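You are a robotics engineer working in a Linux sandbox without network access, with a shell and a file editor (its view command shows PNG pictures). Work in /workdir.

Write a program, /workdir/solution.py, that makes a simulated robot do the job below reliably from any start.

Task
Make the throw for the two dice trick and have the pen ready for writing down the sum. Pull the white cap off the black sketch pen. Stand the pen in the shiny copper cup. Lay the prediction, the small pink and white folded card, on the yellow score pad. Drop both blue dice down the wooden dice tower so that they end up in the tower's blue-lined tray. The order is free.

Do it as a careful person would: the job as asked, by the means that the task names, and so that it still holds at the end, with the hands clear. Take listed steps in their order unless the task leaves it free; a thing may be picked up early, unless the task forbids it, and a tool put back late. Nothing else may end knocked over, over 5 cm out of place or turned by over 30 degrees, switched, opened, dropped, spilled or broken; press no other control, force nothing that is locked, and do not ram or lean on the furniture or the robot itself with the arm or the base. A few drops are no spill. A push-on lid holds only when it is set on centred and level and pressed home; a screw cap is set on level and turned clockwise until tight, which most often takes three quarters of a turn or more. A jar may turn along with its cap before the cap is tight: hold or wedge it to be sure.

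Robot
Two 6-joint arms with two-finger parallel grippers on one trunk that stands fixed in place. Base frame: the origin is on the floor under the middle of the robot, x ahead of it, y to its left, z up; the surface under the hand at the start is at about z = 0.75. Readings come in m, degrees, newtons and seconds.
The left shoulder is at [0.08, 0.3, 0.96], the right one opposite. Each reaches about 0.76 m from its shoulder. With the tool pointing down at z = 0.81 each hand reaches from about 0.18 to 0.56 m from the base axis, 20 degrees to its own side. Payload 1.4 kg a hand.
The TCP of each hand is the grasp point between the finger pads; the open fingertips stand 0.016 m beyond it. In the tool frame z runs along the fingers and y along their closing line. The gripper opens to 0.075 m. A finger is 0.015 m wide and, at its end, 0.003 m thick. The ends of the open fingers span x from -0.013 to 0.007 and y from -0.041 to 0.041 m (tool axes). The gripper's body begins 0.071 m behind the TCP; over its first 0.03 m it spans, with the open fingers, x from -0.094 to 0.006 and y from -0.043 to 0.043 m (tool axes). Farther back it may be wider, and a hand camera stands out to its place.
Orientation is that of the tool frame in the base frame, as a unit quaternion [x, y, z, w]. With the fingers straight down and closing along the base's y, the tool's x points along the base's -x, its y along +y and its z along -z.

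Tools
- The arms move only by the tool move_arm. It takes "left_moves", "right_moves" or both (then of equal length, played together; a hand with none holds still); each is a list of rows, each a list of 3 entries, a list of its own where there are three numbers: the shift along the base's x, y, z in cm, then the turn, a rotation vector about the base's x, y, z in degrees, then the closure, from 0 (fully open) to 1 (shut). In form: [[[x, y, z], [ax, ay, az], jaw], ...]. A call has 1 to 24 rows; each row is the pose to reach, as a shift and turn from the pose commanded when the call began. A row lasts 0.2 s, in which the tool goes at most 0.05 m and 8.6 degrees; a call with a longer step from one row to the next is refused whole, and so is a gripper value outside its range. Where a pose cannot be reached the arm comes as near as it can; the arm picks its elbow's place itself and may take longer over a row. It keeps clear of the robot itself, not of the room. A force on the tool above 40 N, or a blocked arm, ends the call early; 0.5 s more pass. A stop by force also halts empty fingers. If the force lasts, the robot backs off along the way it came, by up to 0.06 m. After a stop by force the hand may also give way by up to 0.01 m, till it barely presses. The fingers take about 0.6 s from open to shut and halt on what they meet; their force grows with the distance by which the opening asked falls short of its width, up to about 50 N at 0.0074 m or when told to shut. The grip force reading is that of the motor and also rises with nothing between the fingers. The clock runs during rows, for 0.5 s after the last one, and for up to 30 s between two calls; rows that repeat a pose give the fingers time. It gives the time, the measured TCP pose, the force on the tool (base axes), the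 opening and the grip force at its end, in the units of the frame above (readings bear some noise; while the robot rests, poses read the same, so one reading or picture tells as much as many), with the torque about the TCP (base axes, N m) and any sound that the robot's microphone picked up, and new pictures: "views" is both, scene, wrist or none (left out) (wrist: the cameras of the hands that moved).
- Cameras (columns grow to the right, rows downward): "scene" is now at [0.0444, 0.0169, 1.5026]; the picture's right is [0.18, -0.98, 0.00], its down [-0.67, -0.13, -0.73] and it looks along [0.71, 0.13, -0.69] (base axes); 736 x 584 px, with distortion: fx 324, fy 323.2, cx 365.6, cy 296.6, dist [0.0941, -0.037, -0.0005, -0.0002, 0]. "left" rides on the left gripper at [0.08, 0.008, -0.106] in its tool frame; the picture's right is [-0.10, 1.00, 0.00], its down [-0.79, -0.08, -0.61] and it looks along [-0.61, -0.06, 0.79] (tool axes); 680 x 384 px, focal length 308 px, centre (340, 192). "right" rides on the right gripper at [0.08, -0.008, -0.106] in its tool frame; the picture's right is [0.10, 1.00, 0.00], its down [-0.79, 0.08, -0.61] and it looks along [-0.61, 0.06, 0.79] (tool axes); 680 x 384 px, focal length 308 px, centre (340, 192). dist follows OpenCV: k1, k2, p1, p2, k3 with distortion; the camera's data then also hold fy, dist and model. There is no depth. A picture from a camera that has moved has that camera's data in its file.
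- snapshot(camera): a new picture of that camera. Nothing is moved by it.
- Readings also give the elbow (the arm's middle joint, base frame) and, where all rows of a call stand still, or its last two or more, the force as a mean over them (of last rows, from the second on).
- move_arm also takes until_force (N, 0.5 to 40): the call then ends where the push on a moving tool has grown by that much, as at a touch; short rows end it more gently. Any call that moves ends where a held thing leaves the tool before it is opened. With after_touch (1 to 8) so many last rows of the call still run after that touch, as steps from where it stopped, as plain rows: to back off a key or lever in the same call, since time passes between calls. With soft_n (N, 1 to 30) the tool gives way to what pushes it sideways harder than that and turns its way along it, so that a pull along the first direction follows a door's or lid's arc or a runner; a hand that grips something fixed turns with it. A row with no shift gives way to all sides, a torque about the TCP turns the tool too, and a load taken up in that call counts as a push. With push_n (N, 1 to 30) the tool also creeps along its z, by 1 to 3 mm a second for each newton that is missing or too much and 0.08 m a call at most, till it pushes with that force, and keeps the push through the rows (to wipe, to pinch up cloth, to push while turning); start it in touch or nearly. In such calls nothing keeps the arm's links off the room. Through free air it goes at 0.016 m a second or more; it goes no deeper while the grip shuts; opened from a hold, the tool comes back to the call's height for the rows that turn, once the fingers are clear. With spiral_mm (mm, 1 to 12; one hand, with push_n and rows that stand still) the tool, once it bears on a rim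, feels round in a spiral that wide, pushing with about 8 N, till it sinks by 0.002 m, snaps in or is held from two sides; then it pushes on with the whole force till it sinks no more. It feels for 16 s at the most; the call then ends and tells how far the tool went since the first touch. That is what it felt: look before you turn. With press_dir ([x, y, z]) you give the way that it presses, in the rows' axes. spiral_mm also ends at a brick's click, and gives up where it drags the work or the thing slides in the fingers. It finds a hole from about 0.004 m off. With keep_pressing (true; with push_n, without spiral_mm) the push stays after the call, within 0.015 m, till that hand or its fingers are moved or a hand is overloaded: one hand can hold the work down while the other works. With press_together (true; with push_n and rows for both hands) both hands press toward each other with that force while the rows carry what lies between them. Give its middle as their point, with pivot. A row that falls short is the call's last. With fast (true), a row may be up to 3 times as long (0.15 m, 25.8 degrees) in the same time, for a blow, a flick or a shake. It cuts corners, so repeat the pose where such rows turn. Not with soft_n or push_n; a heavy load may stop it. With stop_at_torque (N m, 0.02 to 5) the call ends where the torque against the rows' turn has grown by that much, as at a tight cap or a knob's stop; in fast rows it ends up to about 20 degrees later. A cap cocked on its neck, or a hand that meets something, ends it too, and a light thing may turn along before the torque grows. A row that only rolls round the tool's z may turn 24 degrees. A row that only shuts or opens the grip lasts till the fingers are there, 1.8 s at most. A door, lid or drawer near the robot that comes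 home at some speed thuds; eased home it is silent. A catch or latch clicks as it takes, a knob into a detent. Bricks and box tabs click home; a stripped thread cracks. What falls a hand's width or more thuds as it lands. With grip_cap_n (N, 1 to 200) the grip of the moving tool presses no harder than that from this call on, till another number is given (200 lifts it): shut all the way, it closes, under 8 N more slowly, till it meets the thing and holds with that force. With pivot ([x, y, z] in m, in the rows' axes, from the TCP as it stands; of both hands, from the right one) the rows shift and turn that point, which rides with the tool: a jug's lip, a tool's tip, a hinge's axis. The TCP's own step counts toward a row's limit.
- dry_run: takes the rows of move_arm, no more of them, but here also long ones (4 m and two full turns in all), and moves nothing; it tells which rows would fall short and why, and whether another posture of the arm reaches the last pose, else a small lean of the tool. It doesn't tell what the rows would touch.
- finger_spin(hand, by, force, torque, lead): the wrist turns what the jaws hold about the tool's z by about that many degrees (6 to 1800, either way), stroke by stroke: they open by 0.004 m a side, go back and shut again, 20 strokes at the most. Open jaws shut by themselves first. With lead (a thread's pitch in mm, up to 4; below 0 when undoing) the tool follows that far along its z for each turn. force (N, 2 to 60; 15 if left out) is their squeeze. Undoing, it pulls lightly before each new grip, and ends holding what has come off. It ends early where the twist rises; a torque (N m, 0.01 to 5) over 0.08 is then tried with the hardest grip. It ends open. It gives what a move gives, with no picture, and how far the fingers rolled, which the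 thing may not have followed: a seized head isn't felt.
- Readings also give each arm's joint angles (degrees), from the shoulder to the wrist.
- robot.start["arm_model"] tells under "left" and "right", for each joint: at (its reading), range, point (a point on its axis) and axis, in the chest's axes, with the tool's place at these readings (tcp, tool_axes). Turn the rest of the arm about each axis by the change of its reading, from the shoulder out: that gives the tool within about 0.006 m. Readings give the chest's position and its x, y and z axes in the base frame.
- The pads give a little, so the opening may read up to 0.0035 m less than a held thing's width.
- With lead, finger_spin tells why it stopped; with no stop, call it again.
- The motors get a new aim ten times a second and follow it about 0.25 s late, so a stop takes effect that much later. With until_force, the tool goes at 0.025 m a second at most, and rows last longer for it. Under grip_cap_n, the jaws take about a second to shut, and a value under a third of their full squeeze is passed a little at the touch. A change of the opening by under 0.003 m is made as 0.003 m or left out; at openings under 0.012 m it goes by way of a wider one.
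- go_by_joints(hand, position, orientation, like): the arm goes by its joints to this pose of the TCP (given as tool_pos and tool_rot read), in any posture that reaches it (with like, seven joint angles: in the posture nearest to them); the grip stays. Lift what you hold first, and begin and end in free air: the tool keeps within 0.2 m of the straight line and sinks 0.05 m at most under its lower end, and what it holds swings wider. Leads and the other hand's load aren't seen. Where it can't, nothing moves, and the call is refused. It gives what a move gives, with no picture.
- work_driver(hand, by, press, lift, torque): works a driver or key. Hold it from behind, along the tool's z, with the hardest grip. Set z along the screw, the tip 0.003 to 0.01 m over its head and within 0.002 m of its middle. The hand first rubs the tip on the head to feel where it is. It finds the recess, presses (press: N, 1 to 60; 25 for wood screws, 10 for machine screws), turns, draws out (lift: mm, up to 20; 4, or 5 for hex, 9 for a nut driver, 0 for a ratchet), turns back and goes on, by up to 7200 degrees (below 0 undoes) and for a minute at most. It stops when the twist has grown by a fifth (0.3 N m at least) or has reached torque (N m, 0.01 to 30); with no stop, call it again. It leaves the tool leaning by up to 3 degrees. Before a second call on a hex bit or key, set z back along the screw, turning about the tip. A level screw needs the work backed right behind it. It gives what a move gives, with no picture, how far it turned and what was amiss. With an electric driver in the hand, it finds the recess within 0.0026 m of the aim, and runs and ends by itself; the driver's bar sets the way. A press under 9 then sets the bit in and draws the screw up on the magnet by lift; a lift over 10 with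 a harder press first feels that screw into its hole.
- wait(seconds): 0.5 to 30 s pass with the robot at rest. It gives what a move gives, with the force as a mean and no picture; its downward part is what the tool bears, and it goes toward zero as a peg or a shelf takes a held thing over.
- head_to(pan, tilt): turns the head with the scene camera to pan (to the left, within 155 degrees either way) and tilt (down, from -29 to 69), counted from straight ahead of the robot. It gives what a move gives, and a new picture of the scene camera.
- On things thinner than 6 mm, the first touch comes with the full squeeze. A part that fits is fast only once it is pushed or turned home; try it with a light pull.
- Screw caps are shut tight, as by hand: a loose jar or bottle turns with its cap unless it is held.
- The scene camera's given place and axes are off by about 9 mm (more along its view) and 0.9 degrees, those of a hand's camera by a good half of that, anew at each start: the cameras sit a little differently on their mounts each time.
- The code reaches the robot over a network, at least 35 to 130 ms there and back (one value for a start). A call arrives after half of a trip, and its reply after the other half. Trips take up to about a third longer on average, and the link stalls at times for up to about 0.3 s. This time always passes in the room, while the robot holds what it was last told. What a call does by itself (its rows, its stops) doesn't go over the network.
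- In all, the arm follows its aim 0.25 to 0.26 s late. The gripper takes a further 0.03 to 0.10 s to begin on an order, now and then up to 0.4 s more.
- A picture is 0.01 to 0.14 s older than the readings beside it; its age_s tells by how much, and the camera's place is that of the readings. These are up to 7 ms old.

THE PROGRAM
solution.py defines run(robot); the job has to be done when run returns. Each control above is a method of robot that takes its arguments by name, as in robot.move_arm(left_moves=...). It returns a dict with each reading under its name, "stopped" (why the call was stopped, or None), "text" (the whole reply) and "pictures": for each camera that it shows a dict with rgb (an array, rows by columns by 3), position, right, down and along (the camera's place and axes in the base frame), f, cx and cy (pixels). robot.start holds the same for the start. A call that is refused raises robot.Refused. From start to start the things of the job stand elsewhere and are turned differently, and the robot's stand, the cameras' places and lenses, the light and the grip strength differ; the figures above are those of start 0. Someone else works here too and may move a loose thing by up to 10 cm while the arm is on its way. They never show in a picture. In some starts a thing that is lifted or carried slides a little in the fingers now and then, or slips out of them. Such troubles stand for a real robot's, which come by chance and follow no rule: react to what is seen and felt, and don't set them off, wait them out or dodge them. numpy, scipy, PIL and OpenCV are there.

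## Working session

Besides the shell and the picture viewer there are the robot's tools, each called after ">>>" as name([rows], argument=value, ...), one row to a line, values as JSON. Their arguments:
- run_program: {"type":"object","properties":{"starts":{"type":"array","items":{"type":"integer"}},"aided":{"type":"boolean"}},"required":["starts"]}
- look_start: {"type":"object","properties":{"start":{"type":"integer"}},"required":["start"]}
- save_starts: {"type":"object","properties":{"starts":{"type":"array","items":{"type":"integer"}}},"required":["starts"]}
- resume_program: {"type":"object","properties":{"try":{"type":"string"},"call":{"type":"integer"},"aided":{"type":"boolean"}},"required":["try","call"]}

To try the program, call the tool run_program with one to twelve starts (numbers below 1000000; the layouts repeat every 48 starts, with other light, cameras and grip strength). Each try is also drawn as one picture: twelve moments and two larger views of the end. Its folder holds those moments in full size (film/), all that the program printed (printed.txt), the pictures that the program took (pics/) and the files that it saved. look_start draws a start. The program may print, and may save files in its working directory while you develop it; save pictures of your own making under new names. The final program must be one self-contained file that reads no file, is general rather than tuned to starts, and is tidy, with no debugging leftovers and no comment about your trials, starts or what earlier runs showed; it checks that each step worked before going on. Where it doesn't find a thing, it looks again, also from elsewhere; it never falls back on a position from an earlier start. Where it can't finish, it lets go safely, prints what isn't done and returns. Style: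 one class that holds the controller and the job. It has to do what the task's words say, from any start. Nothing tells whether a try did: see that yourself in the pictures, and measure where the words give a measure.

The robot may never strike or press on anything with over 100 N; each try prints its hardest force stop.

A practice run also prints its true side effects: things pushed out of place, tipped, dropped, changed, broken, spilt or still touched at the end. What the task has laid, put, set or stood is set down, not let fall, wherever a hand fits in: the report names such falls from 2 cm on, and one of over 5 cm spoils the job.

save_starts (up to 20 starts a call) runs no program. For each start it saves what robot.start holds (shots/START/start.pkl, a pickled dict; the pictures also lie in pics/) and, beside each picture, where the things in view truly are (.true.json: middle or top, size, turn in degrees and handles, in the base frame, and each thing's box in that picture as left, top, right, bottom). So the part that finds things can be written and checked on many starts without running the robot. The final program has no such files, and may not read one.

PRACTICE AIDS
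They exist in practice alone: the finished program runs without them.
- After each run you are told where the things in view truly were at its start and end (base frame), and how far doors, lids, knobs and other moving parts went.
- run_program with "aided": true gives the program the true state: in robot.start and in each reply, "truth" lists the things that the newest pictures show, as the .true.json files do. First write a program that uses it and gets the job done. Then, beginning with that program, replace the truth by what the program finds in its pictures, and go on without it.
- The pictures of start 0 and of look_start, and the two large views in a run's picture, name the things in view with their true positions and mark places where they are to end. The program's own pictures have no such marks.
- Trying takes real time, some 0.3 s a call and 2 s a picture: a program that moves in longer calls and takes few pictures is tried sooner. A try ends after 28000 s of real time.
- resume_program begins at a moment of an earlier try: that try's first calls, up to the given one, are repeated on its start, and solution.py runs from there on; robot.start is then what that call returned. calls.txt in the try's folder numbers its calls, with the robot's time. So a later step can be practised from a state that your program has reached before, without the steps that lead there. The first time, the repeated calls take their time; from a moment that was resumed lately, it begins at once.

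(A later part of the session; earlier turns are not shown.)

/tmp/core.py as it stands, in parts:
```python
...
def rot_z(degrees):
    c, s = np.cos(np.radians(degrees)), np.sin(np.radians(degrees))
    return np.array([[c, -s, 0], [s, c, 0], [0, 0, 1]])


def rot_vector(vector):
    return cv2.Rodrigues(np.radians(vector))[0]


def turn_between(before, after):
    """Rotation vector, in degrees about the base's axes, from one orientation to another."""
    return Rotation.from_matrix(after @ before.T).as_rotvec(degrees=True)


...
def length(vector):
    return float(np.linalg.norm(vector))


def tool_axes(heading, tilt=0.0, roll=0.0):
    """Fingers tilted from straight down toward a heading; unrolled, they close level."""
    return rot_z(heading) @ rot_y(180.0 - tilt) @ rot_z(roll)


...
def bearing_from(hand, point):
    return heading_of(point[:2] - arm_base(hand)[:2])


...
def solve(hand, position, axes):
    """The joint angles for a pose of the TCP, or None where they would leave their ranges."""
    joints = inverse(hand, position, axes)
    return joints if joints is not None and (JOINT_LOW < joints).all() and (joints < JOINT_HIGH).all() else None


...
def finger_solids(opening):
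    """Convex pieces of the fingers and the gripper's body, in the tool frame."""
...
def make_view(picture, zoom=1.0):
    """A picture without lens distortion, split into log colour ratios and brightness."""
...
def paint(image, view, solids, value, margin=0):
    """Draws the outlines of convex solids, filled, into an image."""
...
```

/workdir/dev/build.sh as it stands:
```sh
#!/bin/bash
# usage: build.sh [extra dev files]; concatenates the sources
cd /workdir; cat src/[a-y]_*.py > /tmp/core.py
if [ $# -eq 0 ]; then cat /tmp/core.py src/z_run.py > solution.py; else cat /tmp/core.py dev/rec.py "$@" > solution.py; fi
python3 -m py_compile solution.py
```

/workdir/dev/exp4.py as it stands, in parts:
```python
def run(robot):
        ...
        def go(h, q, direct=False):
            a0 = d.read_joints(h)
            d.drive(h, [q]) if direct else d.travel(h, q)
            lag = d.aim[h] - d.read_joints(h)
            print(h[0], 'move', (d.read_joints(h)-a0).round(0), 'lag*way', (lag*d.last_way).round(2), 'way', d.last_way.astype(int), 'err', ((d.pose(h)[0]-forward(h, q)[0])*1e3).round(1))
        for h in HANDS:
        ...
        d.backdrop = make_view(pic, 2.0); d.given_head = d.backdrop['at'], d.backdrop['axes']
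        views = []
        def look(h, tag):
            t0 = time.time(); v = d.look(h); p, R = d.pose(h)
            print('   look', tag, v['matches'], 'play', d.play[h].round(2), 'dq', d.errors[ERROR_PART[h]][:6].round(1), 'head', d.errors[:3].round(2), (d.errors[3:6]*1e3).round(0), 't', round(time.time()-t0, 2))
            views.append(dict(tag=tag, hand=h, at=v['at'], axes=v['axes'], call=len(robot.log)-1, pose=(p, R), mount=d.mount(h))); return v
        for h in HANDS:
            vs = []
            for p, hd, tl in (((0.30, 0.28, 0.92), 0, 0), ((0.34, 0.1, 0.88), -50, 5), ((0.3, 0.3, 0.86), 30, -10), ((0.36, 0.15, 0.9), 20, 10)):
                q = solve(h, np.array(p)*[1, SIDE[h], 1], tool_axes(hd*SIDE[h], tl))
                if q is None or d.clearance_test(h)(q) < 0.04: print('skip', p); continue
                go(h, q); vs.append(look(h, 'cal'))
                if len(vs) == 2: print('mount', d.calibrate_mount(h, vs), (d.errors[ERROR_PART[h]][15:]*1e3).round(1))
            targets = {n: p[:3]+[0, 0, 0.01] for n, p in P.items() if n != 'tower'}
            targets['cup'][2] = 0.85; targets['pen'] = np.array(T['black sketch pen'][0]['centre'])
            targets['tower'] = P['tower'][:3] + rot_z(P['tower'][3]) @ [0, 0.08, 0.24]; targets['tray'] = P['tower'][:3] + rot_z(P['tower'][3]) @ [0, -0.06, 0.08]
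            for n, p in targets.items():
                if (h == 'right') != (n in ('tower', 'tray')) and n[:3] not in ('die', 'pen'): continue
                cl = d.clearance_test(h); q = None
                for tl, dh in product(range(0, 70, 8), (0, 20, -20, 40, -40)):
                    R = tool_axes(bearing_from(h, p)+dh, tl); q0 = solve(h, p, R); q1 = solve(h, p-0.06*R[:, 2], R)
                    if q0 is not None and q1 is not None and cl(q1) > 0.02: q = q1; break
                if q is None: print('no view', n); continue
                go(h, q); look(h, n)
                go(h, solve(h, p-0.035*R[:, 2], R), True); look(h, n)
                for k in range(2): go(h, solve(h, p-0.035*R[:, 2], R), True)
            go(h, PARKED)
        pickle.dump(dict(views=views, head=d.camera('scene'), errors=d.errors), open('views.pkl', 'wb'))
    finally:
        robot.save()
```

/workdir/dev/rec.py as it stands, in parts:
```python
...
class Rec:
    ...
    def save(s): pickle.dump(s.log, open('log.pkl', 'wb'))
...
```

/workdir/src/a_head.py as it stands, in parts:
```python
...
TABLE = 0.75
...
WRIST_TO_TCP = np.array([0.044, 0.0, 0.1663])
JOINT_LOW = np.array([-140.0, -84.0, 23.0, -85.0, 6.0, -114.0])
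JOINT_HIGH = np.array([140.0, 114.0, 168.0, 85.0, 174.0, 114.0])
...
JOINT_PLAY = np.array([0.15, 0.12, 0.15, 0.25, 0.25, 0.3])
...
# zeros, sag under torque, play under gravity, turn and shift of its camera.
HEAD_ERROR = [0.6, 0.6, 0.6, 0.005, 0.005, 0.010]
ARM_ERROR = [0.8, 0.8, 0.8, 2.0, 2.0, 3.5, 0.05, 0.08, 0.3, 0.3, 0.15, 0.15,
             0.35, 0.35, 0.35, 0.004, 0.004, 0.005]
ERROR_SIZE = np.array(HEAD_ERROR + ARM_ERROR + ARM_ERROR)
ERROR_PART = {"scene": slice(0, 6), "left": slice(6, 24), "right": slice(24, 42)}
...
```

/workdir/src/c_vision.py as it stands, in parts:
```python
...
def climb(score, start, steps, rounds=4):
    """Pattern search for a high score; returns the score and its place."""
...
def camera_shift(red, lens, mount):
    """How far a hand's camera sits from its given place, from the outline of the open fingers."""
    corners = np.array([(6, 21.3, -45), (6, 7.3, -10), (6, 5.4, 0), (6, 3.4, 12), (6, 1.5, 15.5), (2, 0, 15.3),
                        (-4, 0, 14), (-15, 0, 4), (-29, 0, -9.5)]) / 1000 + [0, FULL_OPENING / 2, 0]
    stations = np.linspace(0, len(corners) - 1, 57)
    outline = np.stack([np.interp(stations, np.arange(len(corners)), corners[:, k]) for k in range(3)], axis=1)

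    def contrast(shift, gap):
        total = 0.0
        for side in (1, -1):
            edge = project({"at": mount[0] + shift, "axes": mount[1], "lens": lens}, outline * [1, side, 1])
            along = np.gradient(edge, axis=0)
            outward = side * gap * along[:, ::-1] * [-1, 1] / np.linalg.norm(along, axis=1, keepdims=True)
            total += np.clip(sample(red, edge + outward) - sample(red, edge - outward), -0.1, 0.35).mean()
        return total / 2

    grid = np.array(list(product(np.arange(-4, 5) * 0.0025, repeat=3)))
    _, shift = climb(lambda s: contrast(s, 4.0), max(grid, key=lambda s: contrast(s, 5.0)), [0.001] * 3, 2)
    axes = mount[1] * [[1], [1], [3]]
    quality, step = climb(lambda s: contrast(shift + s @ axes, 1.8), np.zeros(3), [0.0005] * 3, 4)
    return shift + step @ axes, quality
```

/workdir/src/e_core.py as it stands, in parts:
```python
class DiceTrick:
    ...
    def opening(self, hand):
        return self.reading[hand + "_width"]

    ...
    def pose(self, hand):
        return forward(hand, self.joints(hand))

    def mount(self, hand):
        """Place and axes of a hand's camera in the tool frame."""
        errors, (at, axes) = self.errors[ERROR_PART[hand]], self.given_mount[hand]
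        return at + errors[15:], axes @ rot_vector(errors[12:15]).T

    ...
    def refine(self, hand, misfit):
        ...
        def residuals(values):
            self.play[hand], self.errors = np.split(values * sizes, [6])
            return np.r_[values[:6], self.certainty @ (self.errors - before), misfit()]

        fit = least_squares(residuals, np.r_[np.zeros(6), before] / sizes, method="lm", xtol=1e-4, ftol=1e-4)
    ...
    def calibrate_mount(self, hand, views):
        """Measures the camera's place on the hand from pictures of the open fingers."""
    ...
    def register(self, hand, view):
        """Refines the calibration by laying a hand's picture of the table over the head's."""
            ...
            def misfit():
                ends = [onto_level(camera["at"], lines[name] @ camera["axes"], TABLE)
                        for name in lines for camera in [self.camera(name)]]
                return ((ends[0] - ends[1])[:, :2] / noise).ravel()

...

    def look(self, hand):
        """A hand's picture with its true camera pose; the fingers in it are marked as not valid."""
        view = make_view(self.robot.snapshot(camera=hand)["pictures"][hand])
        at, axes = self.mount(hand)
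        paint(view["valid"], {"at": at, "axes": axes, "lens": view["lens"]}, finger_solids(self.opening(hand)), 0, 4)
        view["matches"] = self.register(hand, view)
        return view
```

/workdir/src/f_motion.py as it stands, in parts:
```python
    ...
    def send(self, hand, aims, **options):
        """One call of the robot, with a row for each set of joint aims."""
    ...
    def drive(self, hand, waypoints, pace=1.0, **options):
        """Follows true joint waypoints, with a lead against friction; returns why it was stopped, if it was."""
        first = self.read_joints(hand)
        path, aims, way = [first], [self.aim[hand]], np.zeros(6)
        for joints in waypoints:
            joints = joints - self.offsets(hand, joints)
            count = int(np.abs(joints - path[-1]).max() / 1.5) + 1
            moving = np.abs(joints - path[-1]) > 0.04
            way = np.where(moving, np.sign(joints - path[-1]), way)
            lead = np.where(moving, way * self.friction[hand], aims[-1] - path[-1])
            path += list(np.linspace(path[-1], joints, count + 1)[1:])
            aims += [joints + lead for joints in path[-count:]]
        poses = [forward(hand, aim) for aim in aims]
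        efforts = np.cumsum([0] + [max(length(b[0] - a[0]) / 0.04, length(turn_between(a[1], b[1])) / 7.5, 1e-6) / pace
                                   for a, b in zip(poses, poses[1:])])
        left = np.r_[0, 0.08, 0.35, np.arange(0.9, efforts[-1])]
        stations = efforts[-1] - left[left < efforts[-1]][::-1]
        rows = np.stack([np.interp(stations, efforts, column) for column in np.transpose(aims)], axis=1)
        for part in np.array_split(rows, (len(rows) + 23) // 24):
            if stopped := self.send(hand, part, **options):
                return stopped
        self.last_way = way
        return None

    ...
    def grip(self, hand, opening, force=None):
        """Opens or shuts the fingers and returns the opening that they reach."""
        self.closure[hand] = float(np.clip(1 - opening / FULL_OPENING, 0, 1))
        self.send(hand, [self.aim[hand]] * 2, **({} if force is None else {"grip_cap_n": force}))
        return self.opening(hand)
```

```bash
cd /workdir; python3 - <<'E'
s=open('src/e_core.py').read()
s=s.replace('''            return np.r_[values[:6], self.certainty @ (self.errors - before), misfit()]
''','''            play = np.sign(values[:6]) * np.sqrt(4 * np.log1p(values[:6] ** 2 / 4))
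            return np.r_[play, self.certainty @ (self.errors - before), misfit()]
''')
a=s.index("    def look(self, hand):")
s=s[:a]+'''    def look(self, hand):
        """A picture from a hand at rest, with its true camera pose; the fingers in it are marked as not valid."""
        for _ in range(3):
            self.send(hand, [self.aim[hand]] * 2, views="wrist")
            view = make_view(self.reading["pictures"][hand])
            at, axes = self.mount(hand)
            paint(view["valid"], {**view, "at": at, "axes": axes}, finger_solids(self.opening(hand)), 0, 4)
            view["matches"] = self.register(hand, view)
            if np.abs(self.play[hand] / JOINT_PLAY).max() < 5:
                break
        return view
'''
open('src/e_core.py','w').write(s)
s=open('src/a_head.py').read()
s=s.replace("-84.0, 23.0,","-84.0, 31.0,")
open('src/a_head.py','w').write(s)
s=open('src/f_motion.py').read()
s=s.replace('''        efforts = np.cumsum([0] + [max(length(b[0] - a[0]) / 0.04, length(turn_between(a[1], b[1])) / 7.5, 1e-6) / pace
                                   for a, b in zip(poses, poses[1:])])
        left = np.r_[0, 0.08, 0.35, np.arange(0.9, efforts[-1])]
''','''        efforts = np.cumsum([0] + [max(length(b[0] - a[0]) / 0.04, length(turn_between(a[1], b[1])) / 7.5,
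                                       np.abs(step).max() / 7.0, 1e-6) / pace
                                   for a, b, step in zip(poses, poses[1:], np.diff(aims, axis=0))])
        left = np.r_[0, 0.02, 0.1, 0.35, np.arange(0.9, efforts[-1])]
''')
open('src/f_motion.py','w').write(s)
s=open('dev/exp4.py').read()
s=s.replace("(((0.30, 0.28, 0.92), 0, 0), ((0.34, 0.1, 0.88), -50, 5), ((0.3, 0.3, 0.86), 30, -10), ((0.36, 0.15, 0.9), 20, 10))","(((0.36, 0.3, 0.89), 10, 5), ((0.34, 0.08, 0.87), -70, 0), ((0.4, 0.05, 0.9), -10, 20), ((0.3, 0.2, 0.86), -30, -10), ((0.48, 0.1, 0.9), -60, 15))")
s=s.replace("if len(vs) == 2: print('mount', d.calibrate_mount(h, vs), (d.errors[ERROR_PART[h]][15:]*1e3).round(1))","pass\n            print('mount', len(vs), d.calibrate_mount(h, vs), (d.errors[ERROR_PART[h]][15:]*1e3).round(1))")
s=s.replace("if q0 is not None and q1 is not None and cl(q1) > 0.02","if (q0 is not None or tl >= 48) and q1 is not None and cl(q1) > 0.015")
s=s.replace('''                go(h, solve(h, p-0.035*R[:, 2], R), True); look(h, n)
                for k in range(2): go(h, solve(h, p-0.035*R[:, 2], R), True)
''','''                if n[:3] == 'die' and tl < 30:
                    R = tool_axes(bearing_from(h, p)+dh, tl); q = solve(h, p+[0, 0, 0.03]+rot_z(bearing_from(h, p))@[-0.04, 0, 0], R)
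                    if q is not None and cl(q) > 0.015:
                        go(h, q); look(h, n); d.grip(h, 0.02); p0 = d.pose(h)[0]
                        st = d.drive(h, [solve(h, p0-[0, 0, z], R) for z in np.arange(0.005, 0.045, 0.005)], pace=0.1, until_force=6)
                        p1, R1 = d.pose(h); tips = np.array([(0.006, 0.011, 0.0155), (0.006, -0.011, 0.0155), (-0.004, 0.011, 0.015), (-0.004, -0.011, 0.015)])@R1.T+p1
                        print('TOUCH', h, tl, ((tips[:, 2].min()-TABLE)*1e3).round(1), d.reading[h+'_force'], st)
                        go(h, q, True); d.grip(h, 0.075)
''')
s=s.replace("            print(h[0], 'move'","            if 0: print(h[0], 'move'")
s=s.replace("print('   look', tag, v['matches'], 'play', d.play[h].round(2), 'dq', d.errors[ERROR_PART[h]][:6].round(1), 'head', d.errors[:3].round(2), (d.errors[3:6]*1e3).round(0), 't', round(time.time()-t0, 2))","print(h[0], tag, v['matches'], 'play', d.play[h].round(1), 'dq', d.errors[ERROR_PART[h]][:6].round(1), 'head', d.errors[:3].round(1), (d.errors[3:6]*1e3).round(0))")
s=s.replace("    finally:\n        robot.save()","    finally:\n        robot.save(); print(' '*900)")
open('dev/exp4.py','w').write(s)
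E
dev/build.sh dev/exp4.py
```

```text
(no output)
```

>>> run_program(starts=[2,3])

```text
start 2: the program ran to its end; ended at 113 s after 50 calls; force stops 0; side effects: none; picture: runs/012_start2/film.png
truly, at the start (base frame, m): black sketch pen middle [0.395, 0.044, 0.755], turned -85.0 degrees; copper cup top [0.347, 0.203, 0.754], turned 158.0 degrees; folded card middle [0.425, 0.267, 0.75], turned -114.0 degrees; score pad middle [0.587, 0.186, 0.754], turned 137.0 degrees; blue die middle [0.475, -0.095, 0.759], turned 178.0 degrees; dice tower middle [0.617, -0.331, 0.865], turned 26.0 degrees; blue die middle [0.597, -0.015, 0.759], turned 23.0 degrees; folded card leaf middle [0.419, 0.27, 0.764], turned to 0.3 degrees (shut -50.0, open 120.0); conjuring cup middle [0.347, 0.203, 0.79], turned 158.0 degrees; pen cap middle [0.39, 0.101, 0.755], turned -85.0 degrees; dice drawer middle [0.479, 0.5, 0.643], slid to 0.0 (shut 0.0, open 0.3); white die middle [0.585, 0.595, 0.758], turned -40.0 degrees; dice tray middle [0.395, 0.685, 0.769], turned -88.0 degrees; white die middle [0.615, 0.65, 0.758], turned -110.0 degrees
truly, at the end (base frame, m): black sketch pen middle [0.395, 0.044, 0.755], turned -85.0 degrees; folded card middle [0.425, 0.267, 0.75], turned -114.0 degrees; score pad middle [0.587, 0.186, 0.754], turned 137.0 degrees; blue die middle [0.475, -0.095, 0.759], turned 178.0 degrees; dice tower middle [0.617, -0.331, 0.865], turned 26.0 degrees; blue die middle [0.597, -0.015, 0.759], turned 23.0 degrees; dice tray middle [0.395, 0.685, 0.769], turned -88.0 degrees; folded card leaf middle [0.419, 0.27, 0.764], turned to 0.3 degrees (shut -50.0, open 120.0); conjuring cup middle [0.347, 0.203, 0.79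], turned 158.0 degrees; white die middle [0.55, 0.65, 0.758], turned -78.0 degrees; dice drawer middle [0.479, 0.5, 0.643], slid to 0.0 (shut 0.0, open 0.3); paper drawer middle [0.479, -0.6, 0.643], slid to 0.0 (shut 0.0, open 0.3)
truly, parts that move: folded card leaf turns from -50 (shut) to 120 (open) degrees: 0.3 at the start, 0.3 to 0.3 on the way, 0.3 at the end; dice drawer slides from 0 (shut) to 300 (open) mm: 0 at the start, 0 to 0 on the way, 0 at the end; card box tongue turns from 0 (shut) to 95 (open) degrees: -7 at the start, -7 to -7 on the way, -7 at the end; card box flap turns from 0 (shut) to 90 (open) degrees: 37 at the start, 37 to 37 on the way, 37 at the end; paper drawer slides from 0 (shut) to 300 (open) mm: 0 at the start, 0 to 0 on the way, 0 at the end; card box right tab turns from 90 (shut) to 95 (open) degrees: 80 at the start, 80 to 80 on the way, 80 at the end
 the force on the tool changed by as much as was asked; the commanded pose now lies on the row's line, as far along as the tool got
l die 1 63 play [ 0.2  0.  -0.   0.  -0.  -0.2] dq [ 0.1 -0.2 -0.2  1.7  0.6 -3.5] head [0.1 0.9 0.7] [ -1.   8. -16.]
l pen 67 play [-0.2  0.   0.  -0.   0.3  0. ] dq [ 0.1 -0.3 -0.2  1.7  0.7 -3.5] head [0.1 0.9 0.7] [ -0.   8. -17.]
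r cal 70 play [ 0.  0. -0.  0.  0.  0.] dq [ 0.1  0.  -0.2  0.1  0.6  2.6] head [0.1 0.9 0.5] [ -0.   9. -18.]
skip (0.34, 0.08, 0.87)
skip (0.4, 0.05, 0.9)
skip (0.3, 0.2, 0.86)
r cal 65 play [ 0.1 -0.   0.   0.1 -0.1  0. ] dq [ 0.6 -0.2 -0.2  0.5  0.8  2.9] head [0.1 0.8 0.9] [ -1.   8. -16.]
mount 2 True [-9.3  7.9  1.3]
r die 0 60 play [-0. -0. -0.  0. -0.  0.] dq [ 0.1 -0.3 -0.   0.8  0.7  2.2] head [0.1 0.8 1.1] [ -0.   8. -15.]
r die 0 69 play [ 0.   0.   0.   0.1  0.  -0.1] dq [ 0.2 -0.4  0.1  0.6  0.8  2.2] head [0.1 0.8 1.1] [ -0.   7. -15.]
TOUCH right 0 16.8 [-0.6, -0.1, -0.6] stopped in row 6 (right hand): the force on the tool changed by as much as was asked; the commanded pose now lies on the row's line, as far along as the tool got
r die 1 53 play [ 0.  -0.  -0.   0.   0.  -0.1] dq [ 0.1 -0.4  0.1  0.6  0.8  2.1] head [0.1 0.8 1.1] [ -0.   7. -15.]
r pen 61 play [-0.   0.1  0.1  0.1  0.   0. ] dq [ 0.1 -0.4  0.   0.7  0.7  2.1] head [0.1 0.8 1.1] [ -0.   7. -15.]
r tower 70 play [ 0.1 -0.   0.   0.1 -0.4  0.1] dq [ 0.1 -0.4  0.1  0.7  0.7  2.1] head [0.1 0.8 1.1] [ -0.   8. -15.]
r tray 21 play [ 0.1 -0.1 -0.1 -0.1 -0.3 -0. ] dq [ 0.  -0.5  0.1  0.7  0.5  2. ] head [0.1 0.8 1.1] [ -0.   7. -16.]

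start 3: the program ran to its end; ended at 126 s after 58 calls; force stops 0; side effects: none; picture: runs/012_start3/film.png
truly, at the start (base frame, m): black sketch pen middle [0.395, 0.094, 0.755], turned -85.0 degrees; copper cup top [0.444, 0.274, 0.754], turned -100.0 degrees; folded card middle [0.53, 0.216, 0.75], turned -170.0 degrees; score pad middle [0.664, 0.194, 0.754], turned 114.0 degrees; blue die middle [0.427, -0.042, 0.759], turned -93.0 degrees; dice tower middle [0.546, -0.247, 0.865], turned -133.0 degrees; blue die middle [0.56, 0.069, 0.759], turned -114.0 degrees; conjuring cup middle [0.444, 0.274, 0.79], turned -100.0 degrees; folded card leaf middle [0.529, 0.223, 0.764], turned to 0.3 degrees (shut -50.0, open 120.0); pen cap middle [0.39, 0.151, 0.755], turned -85.0 degrees; paper drawer middle [0.479, -0.55, 0.643], slid to 0.0 (shut 0.0, open 0.3); dice drawer middle [0.479, 0.55, 0.643], slid to 0.0 (shut 0.0, open 0.3); white die middle [0.585, 0.645, 0.758], turned -40.0 degrees
truly, at the end (base frame, m): black sketch pen middle [0.395, 0.094, 0.755], turned -85.0 degrees; folded card middle [0.53, 0.216, 0.75], turned -170.0 degrees; score pad middle [0.664, 0.194, 0.754], turned 114.0 degrees; blue die middle [0.427, -0.042, 0.759], turned -93.0 degrees; dice tower middle [0.546, -0.247, 0.865], turned -133.0 degrees; blue die middle [0.56, 0.069, 0.759], turned -114.0 degrees; dice tray middle [0.395, 0.735, 0.769], turned -88.0 degrees; conjuring cup middle [0.444, 0.274, 0.79], turned -100.0 degrees
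truly, parts that move: folded card leaf turns from -50 (shut) to 120 (open) degrees: 0.3 at the start, 0.3 to 0.3 on the way, 0.3 at the end; paper drawer slides from 0 (shut) to 300 (open) mm: 0 at the start, 0 to 0 on the way, 0 at the end; dice drawer slides from 0 (shut) to 300 (open) mm: 0 at the start, 0 to 0 on the way, 0 at the end; card box flap turns from 0 (shut) to 90 (open) degrees: 37 at the start, 37 to 37 on the way, 37 at the end; card box tongue turns from 0 (shut) to 95 (open) degrees: -7 at the start, -7 to -7 on the way, -7 at the end
0.5  0.9  1.4] head [ 0.1 -0.5 -0.1] [ 1. -2. -8.]
TOUCH left 16 20.9 [4.0, -2.1, -0.2] stopped in row 3 (left hand): the force on the tool changed by as much as was asked; the commanded pose now lies on the row's line, as far along as the tool got
l pen 69 play [-0.1  0.  -0.  -0.   0.2  0. ] dq [-0.  -0.4 -0.1 -0.4  1.   1.4] head [ 0.1 -0.5 -0.1] [ 1. -2. -8.]
r cal 68 play [-0. -0.  0. -0. -0.  0.] dq [-0.1 -0.1  0.  -1.  -0.3  0.8] head [ 0.  -0.5  0.1] [ 1. -3. -7.]
skip (0.34, 0.08, 0.87)
skip (0.4, 0.05, 0.9)
skip (0.3, 0.2, 0.86)
r cal 64 play [ 0.   0.  -0.  -0.1  0.1 -0. ] dq [ 0.1 -0.1  0.1 -1.9  0.1  0.9] head [ 0.  -0.5  0.3] [ 1. -4. -7.]
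mount 2 True [4.8 0.6 7. ]
r die 0 64 play [-0.   0.   0.1  0.1  0.2 -0.1] dq [ 0.3 -0.5 -0.4 -1.2  0.2  1.1] head [ 0.1 -0.5  0.3] [ 1. -3. -6.]
r die 0 67 play [ 0.   0.1  0.1 -0.   0.2 -0.1] dq [ 0.4 -0.5 -0.3 -1.3  0.3  1.2] head [ 0.1 -0.5  0.3] [ 2. -4. -6.]
TOUCH right 0 -0.3 [1.9, 1.1, -0.4] stopped in row 11 (right hand): the force on the tool changed by as much as was asked; the commanded pose now lies on the row's line, as far along as the tool got
r die 1 52 play [-0.  -0.   0.   0.   0.2 -0.2] dq [ 0.3 -0.5 -0.4 -1.3  0.3  1. ] head [ 0.1 -0.5  0.4] [ 2. -4. -7.]
r pen 59 play [-0.1  0.   0.  -0.   0.2 -0. ] dq [ 0.3 -0.5 -0.5 -1.2  0.3  0.9] head [ 0.1 -0.5  0.4] [ 2. -4. -7.]
r tower 69 play [ 0.1 -0.  -0.  -0.1 -0.6  0. ] dq [ 0.3 -0.6 -0.3 -1.3  0.3  1. ] head [ 0.1 -0.5  0.3] [ 2. -4. -7.]
r tray 63 play [ 0.1 -0.1 -0.1 -0.1 -0.3  0. ] dq [ 0.3 -0.6 -0.2 -1.2  0.2  1. ] head [ 0.1 -0.5  0.3] [ 2. -4. -8.]
```

```bash
cd /workdir; python3 - <<'E'
s=open('src/e_core.py').read()
s=s.replace("return at + errors[15:], axes @ rot_vector(errors[12:15]).T","return at + errors[15:] @ axes, axes @ rot_vector(errors[12:15]).T")
open('src/e_core.py','w').write(s)
s=open('src/a_head.py').read()
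s=s.replace("0.004, 0.004, 0.005]","0.0035, 0.0035, 0.007]").replace("0.005, 0.005, 0.010]","0.005, 0.005, 0.012]")
open('src/a_head.py','w').write(s)
s=open('src/c_vision.py').read()
a=s.index("    grid = np.array(list(product(np.arange(-4, 5)")
s=s[:a]+'''    grid = np.array(list(product(range(-4, 5), range(-4, 5), range(-3, 4)))) * [0.0025, 0.0025, 0.006] @ mount[1]
    shift = max(grid, key=lambda s: contrast(s, 5.0))
    axes = mount[1] * [[1], [1], [3]]
    for gap, step in ((4.0, 0.001), (1.8, 0.0005)):
        quality, more = climb(lambda s: contrast(shift + s @ axes, gap), np.zeros(3), [step] * 3)
        shift = shift + more @ axes
    return shift, quality
'''
open('src/c_vision.py','w').write(s)
s=open('dev/exp4.py').read()
a=s.index("                        st = d.drive(h, [solve(h, p0-[0, 0, z]");b=s.index("                        go(h, q, True); d.grip(h, 0.075)")
s=s[:a]+'''                        def tip():
                            p1, R1 = d.pose(h); return ((np.array([(0.006, 0.011, 0.0155), (0.006, -0.011, 0.0155), (-0.004, 0.011, 0.015), (-0.004, -0.011, 0.015)])@R1.T+p1)[:, 2].min()-TABLE)
                        t0 = tip(); out = []
                        for z in (0.008, -0.004, -0.008, -0.012):
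                            st = d.drive(h, [solve(h, p0-[0, 0, t0-z], R)], pace=0.3); out.append((round(tip()*1e3, 1), d.reading[h+'_force'][2]))
                        print('TOUCH', h, tl, np.array(out).T.tolist())
'''+s[b:]
s=s.replace("(((0.36, 0.3, 0.89), 10, 5), ((0.34, 0.08, 0.87), -70, 0), ((0.4, 0.05, 0.9), -10, 20), ((0.3, 0.2, 0.86), -30, -10), ((0.48, 0.1, 0.9), -60, 15))","(((0.36, 0.3, 0.9), 10, 10), ((0.36, 0.08, 0.88), -70, 12), ((0.4, 0.05, 0.9), -10, 25), ((0.48, 0.1, 0.9), -60, 15))")
s=s.replace("print(' '*900)","print('.'*1500)")
open('dev/exp4.py','w').write(s)
E
dev/build.sh dev/exp4.py
```

```text
(no output)
```

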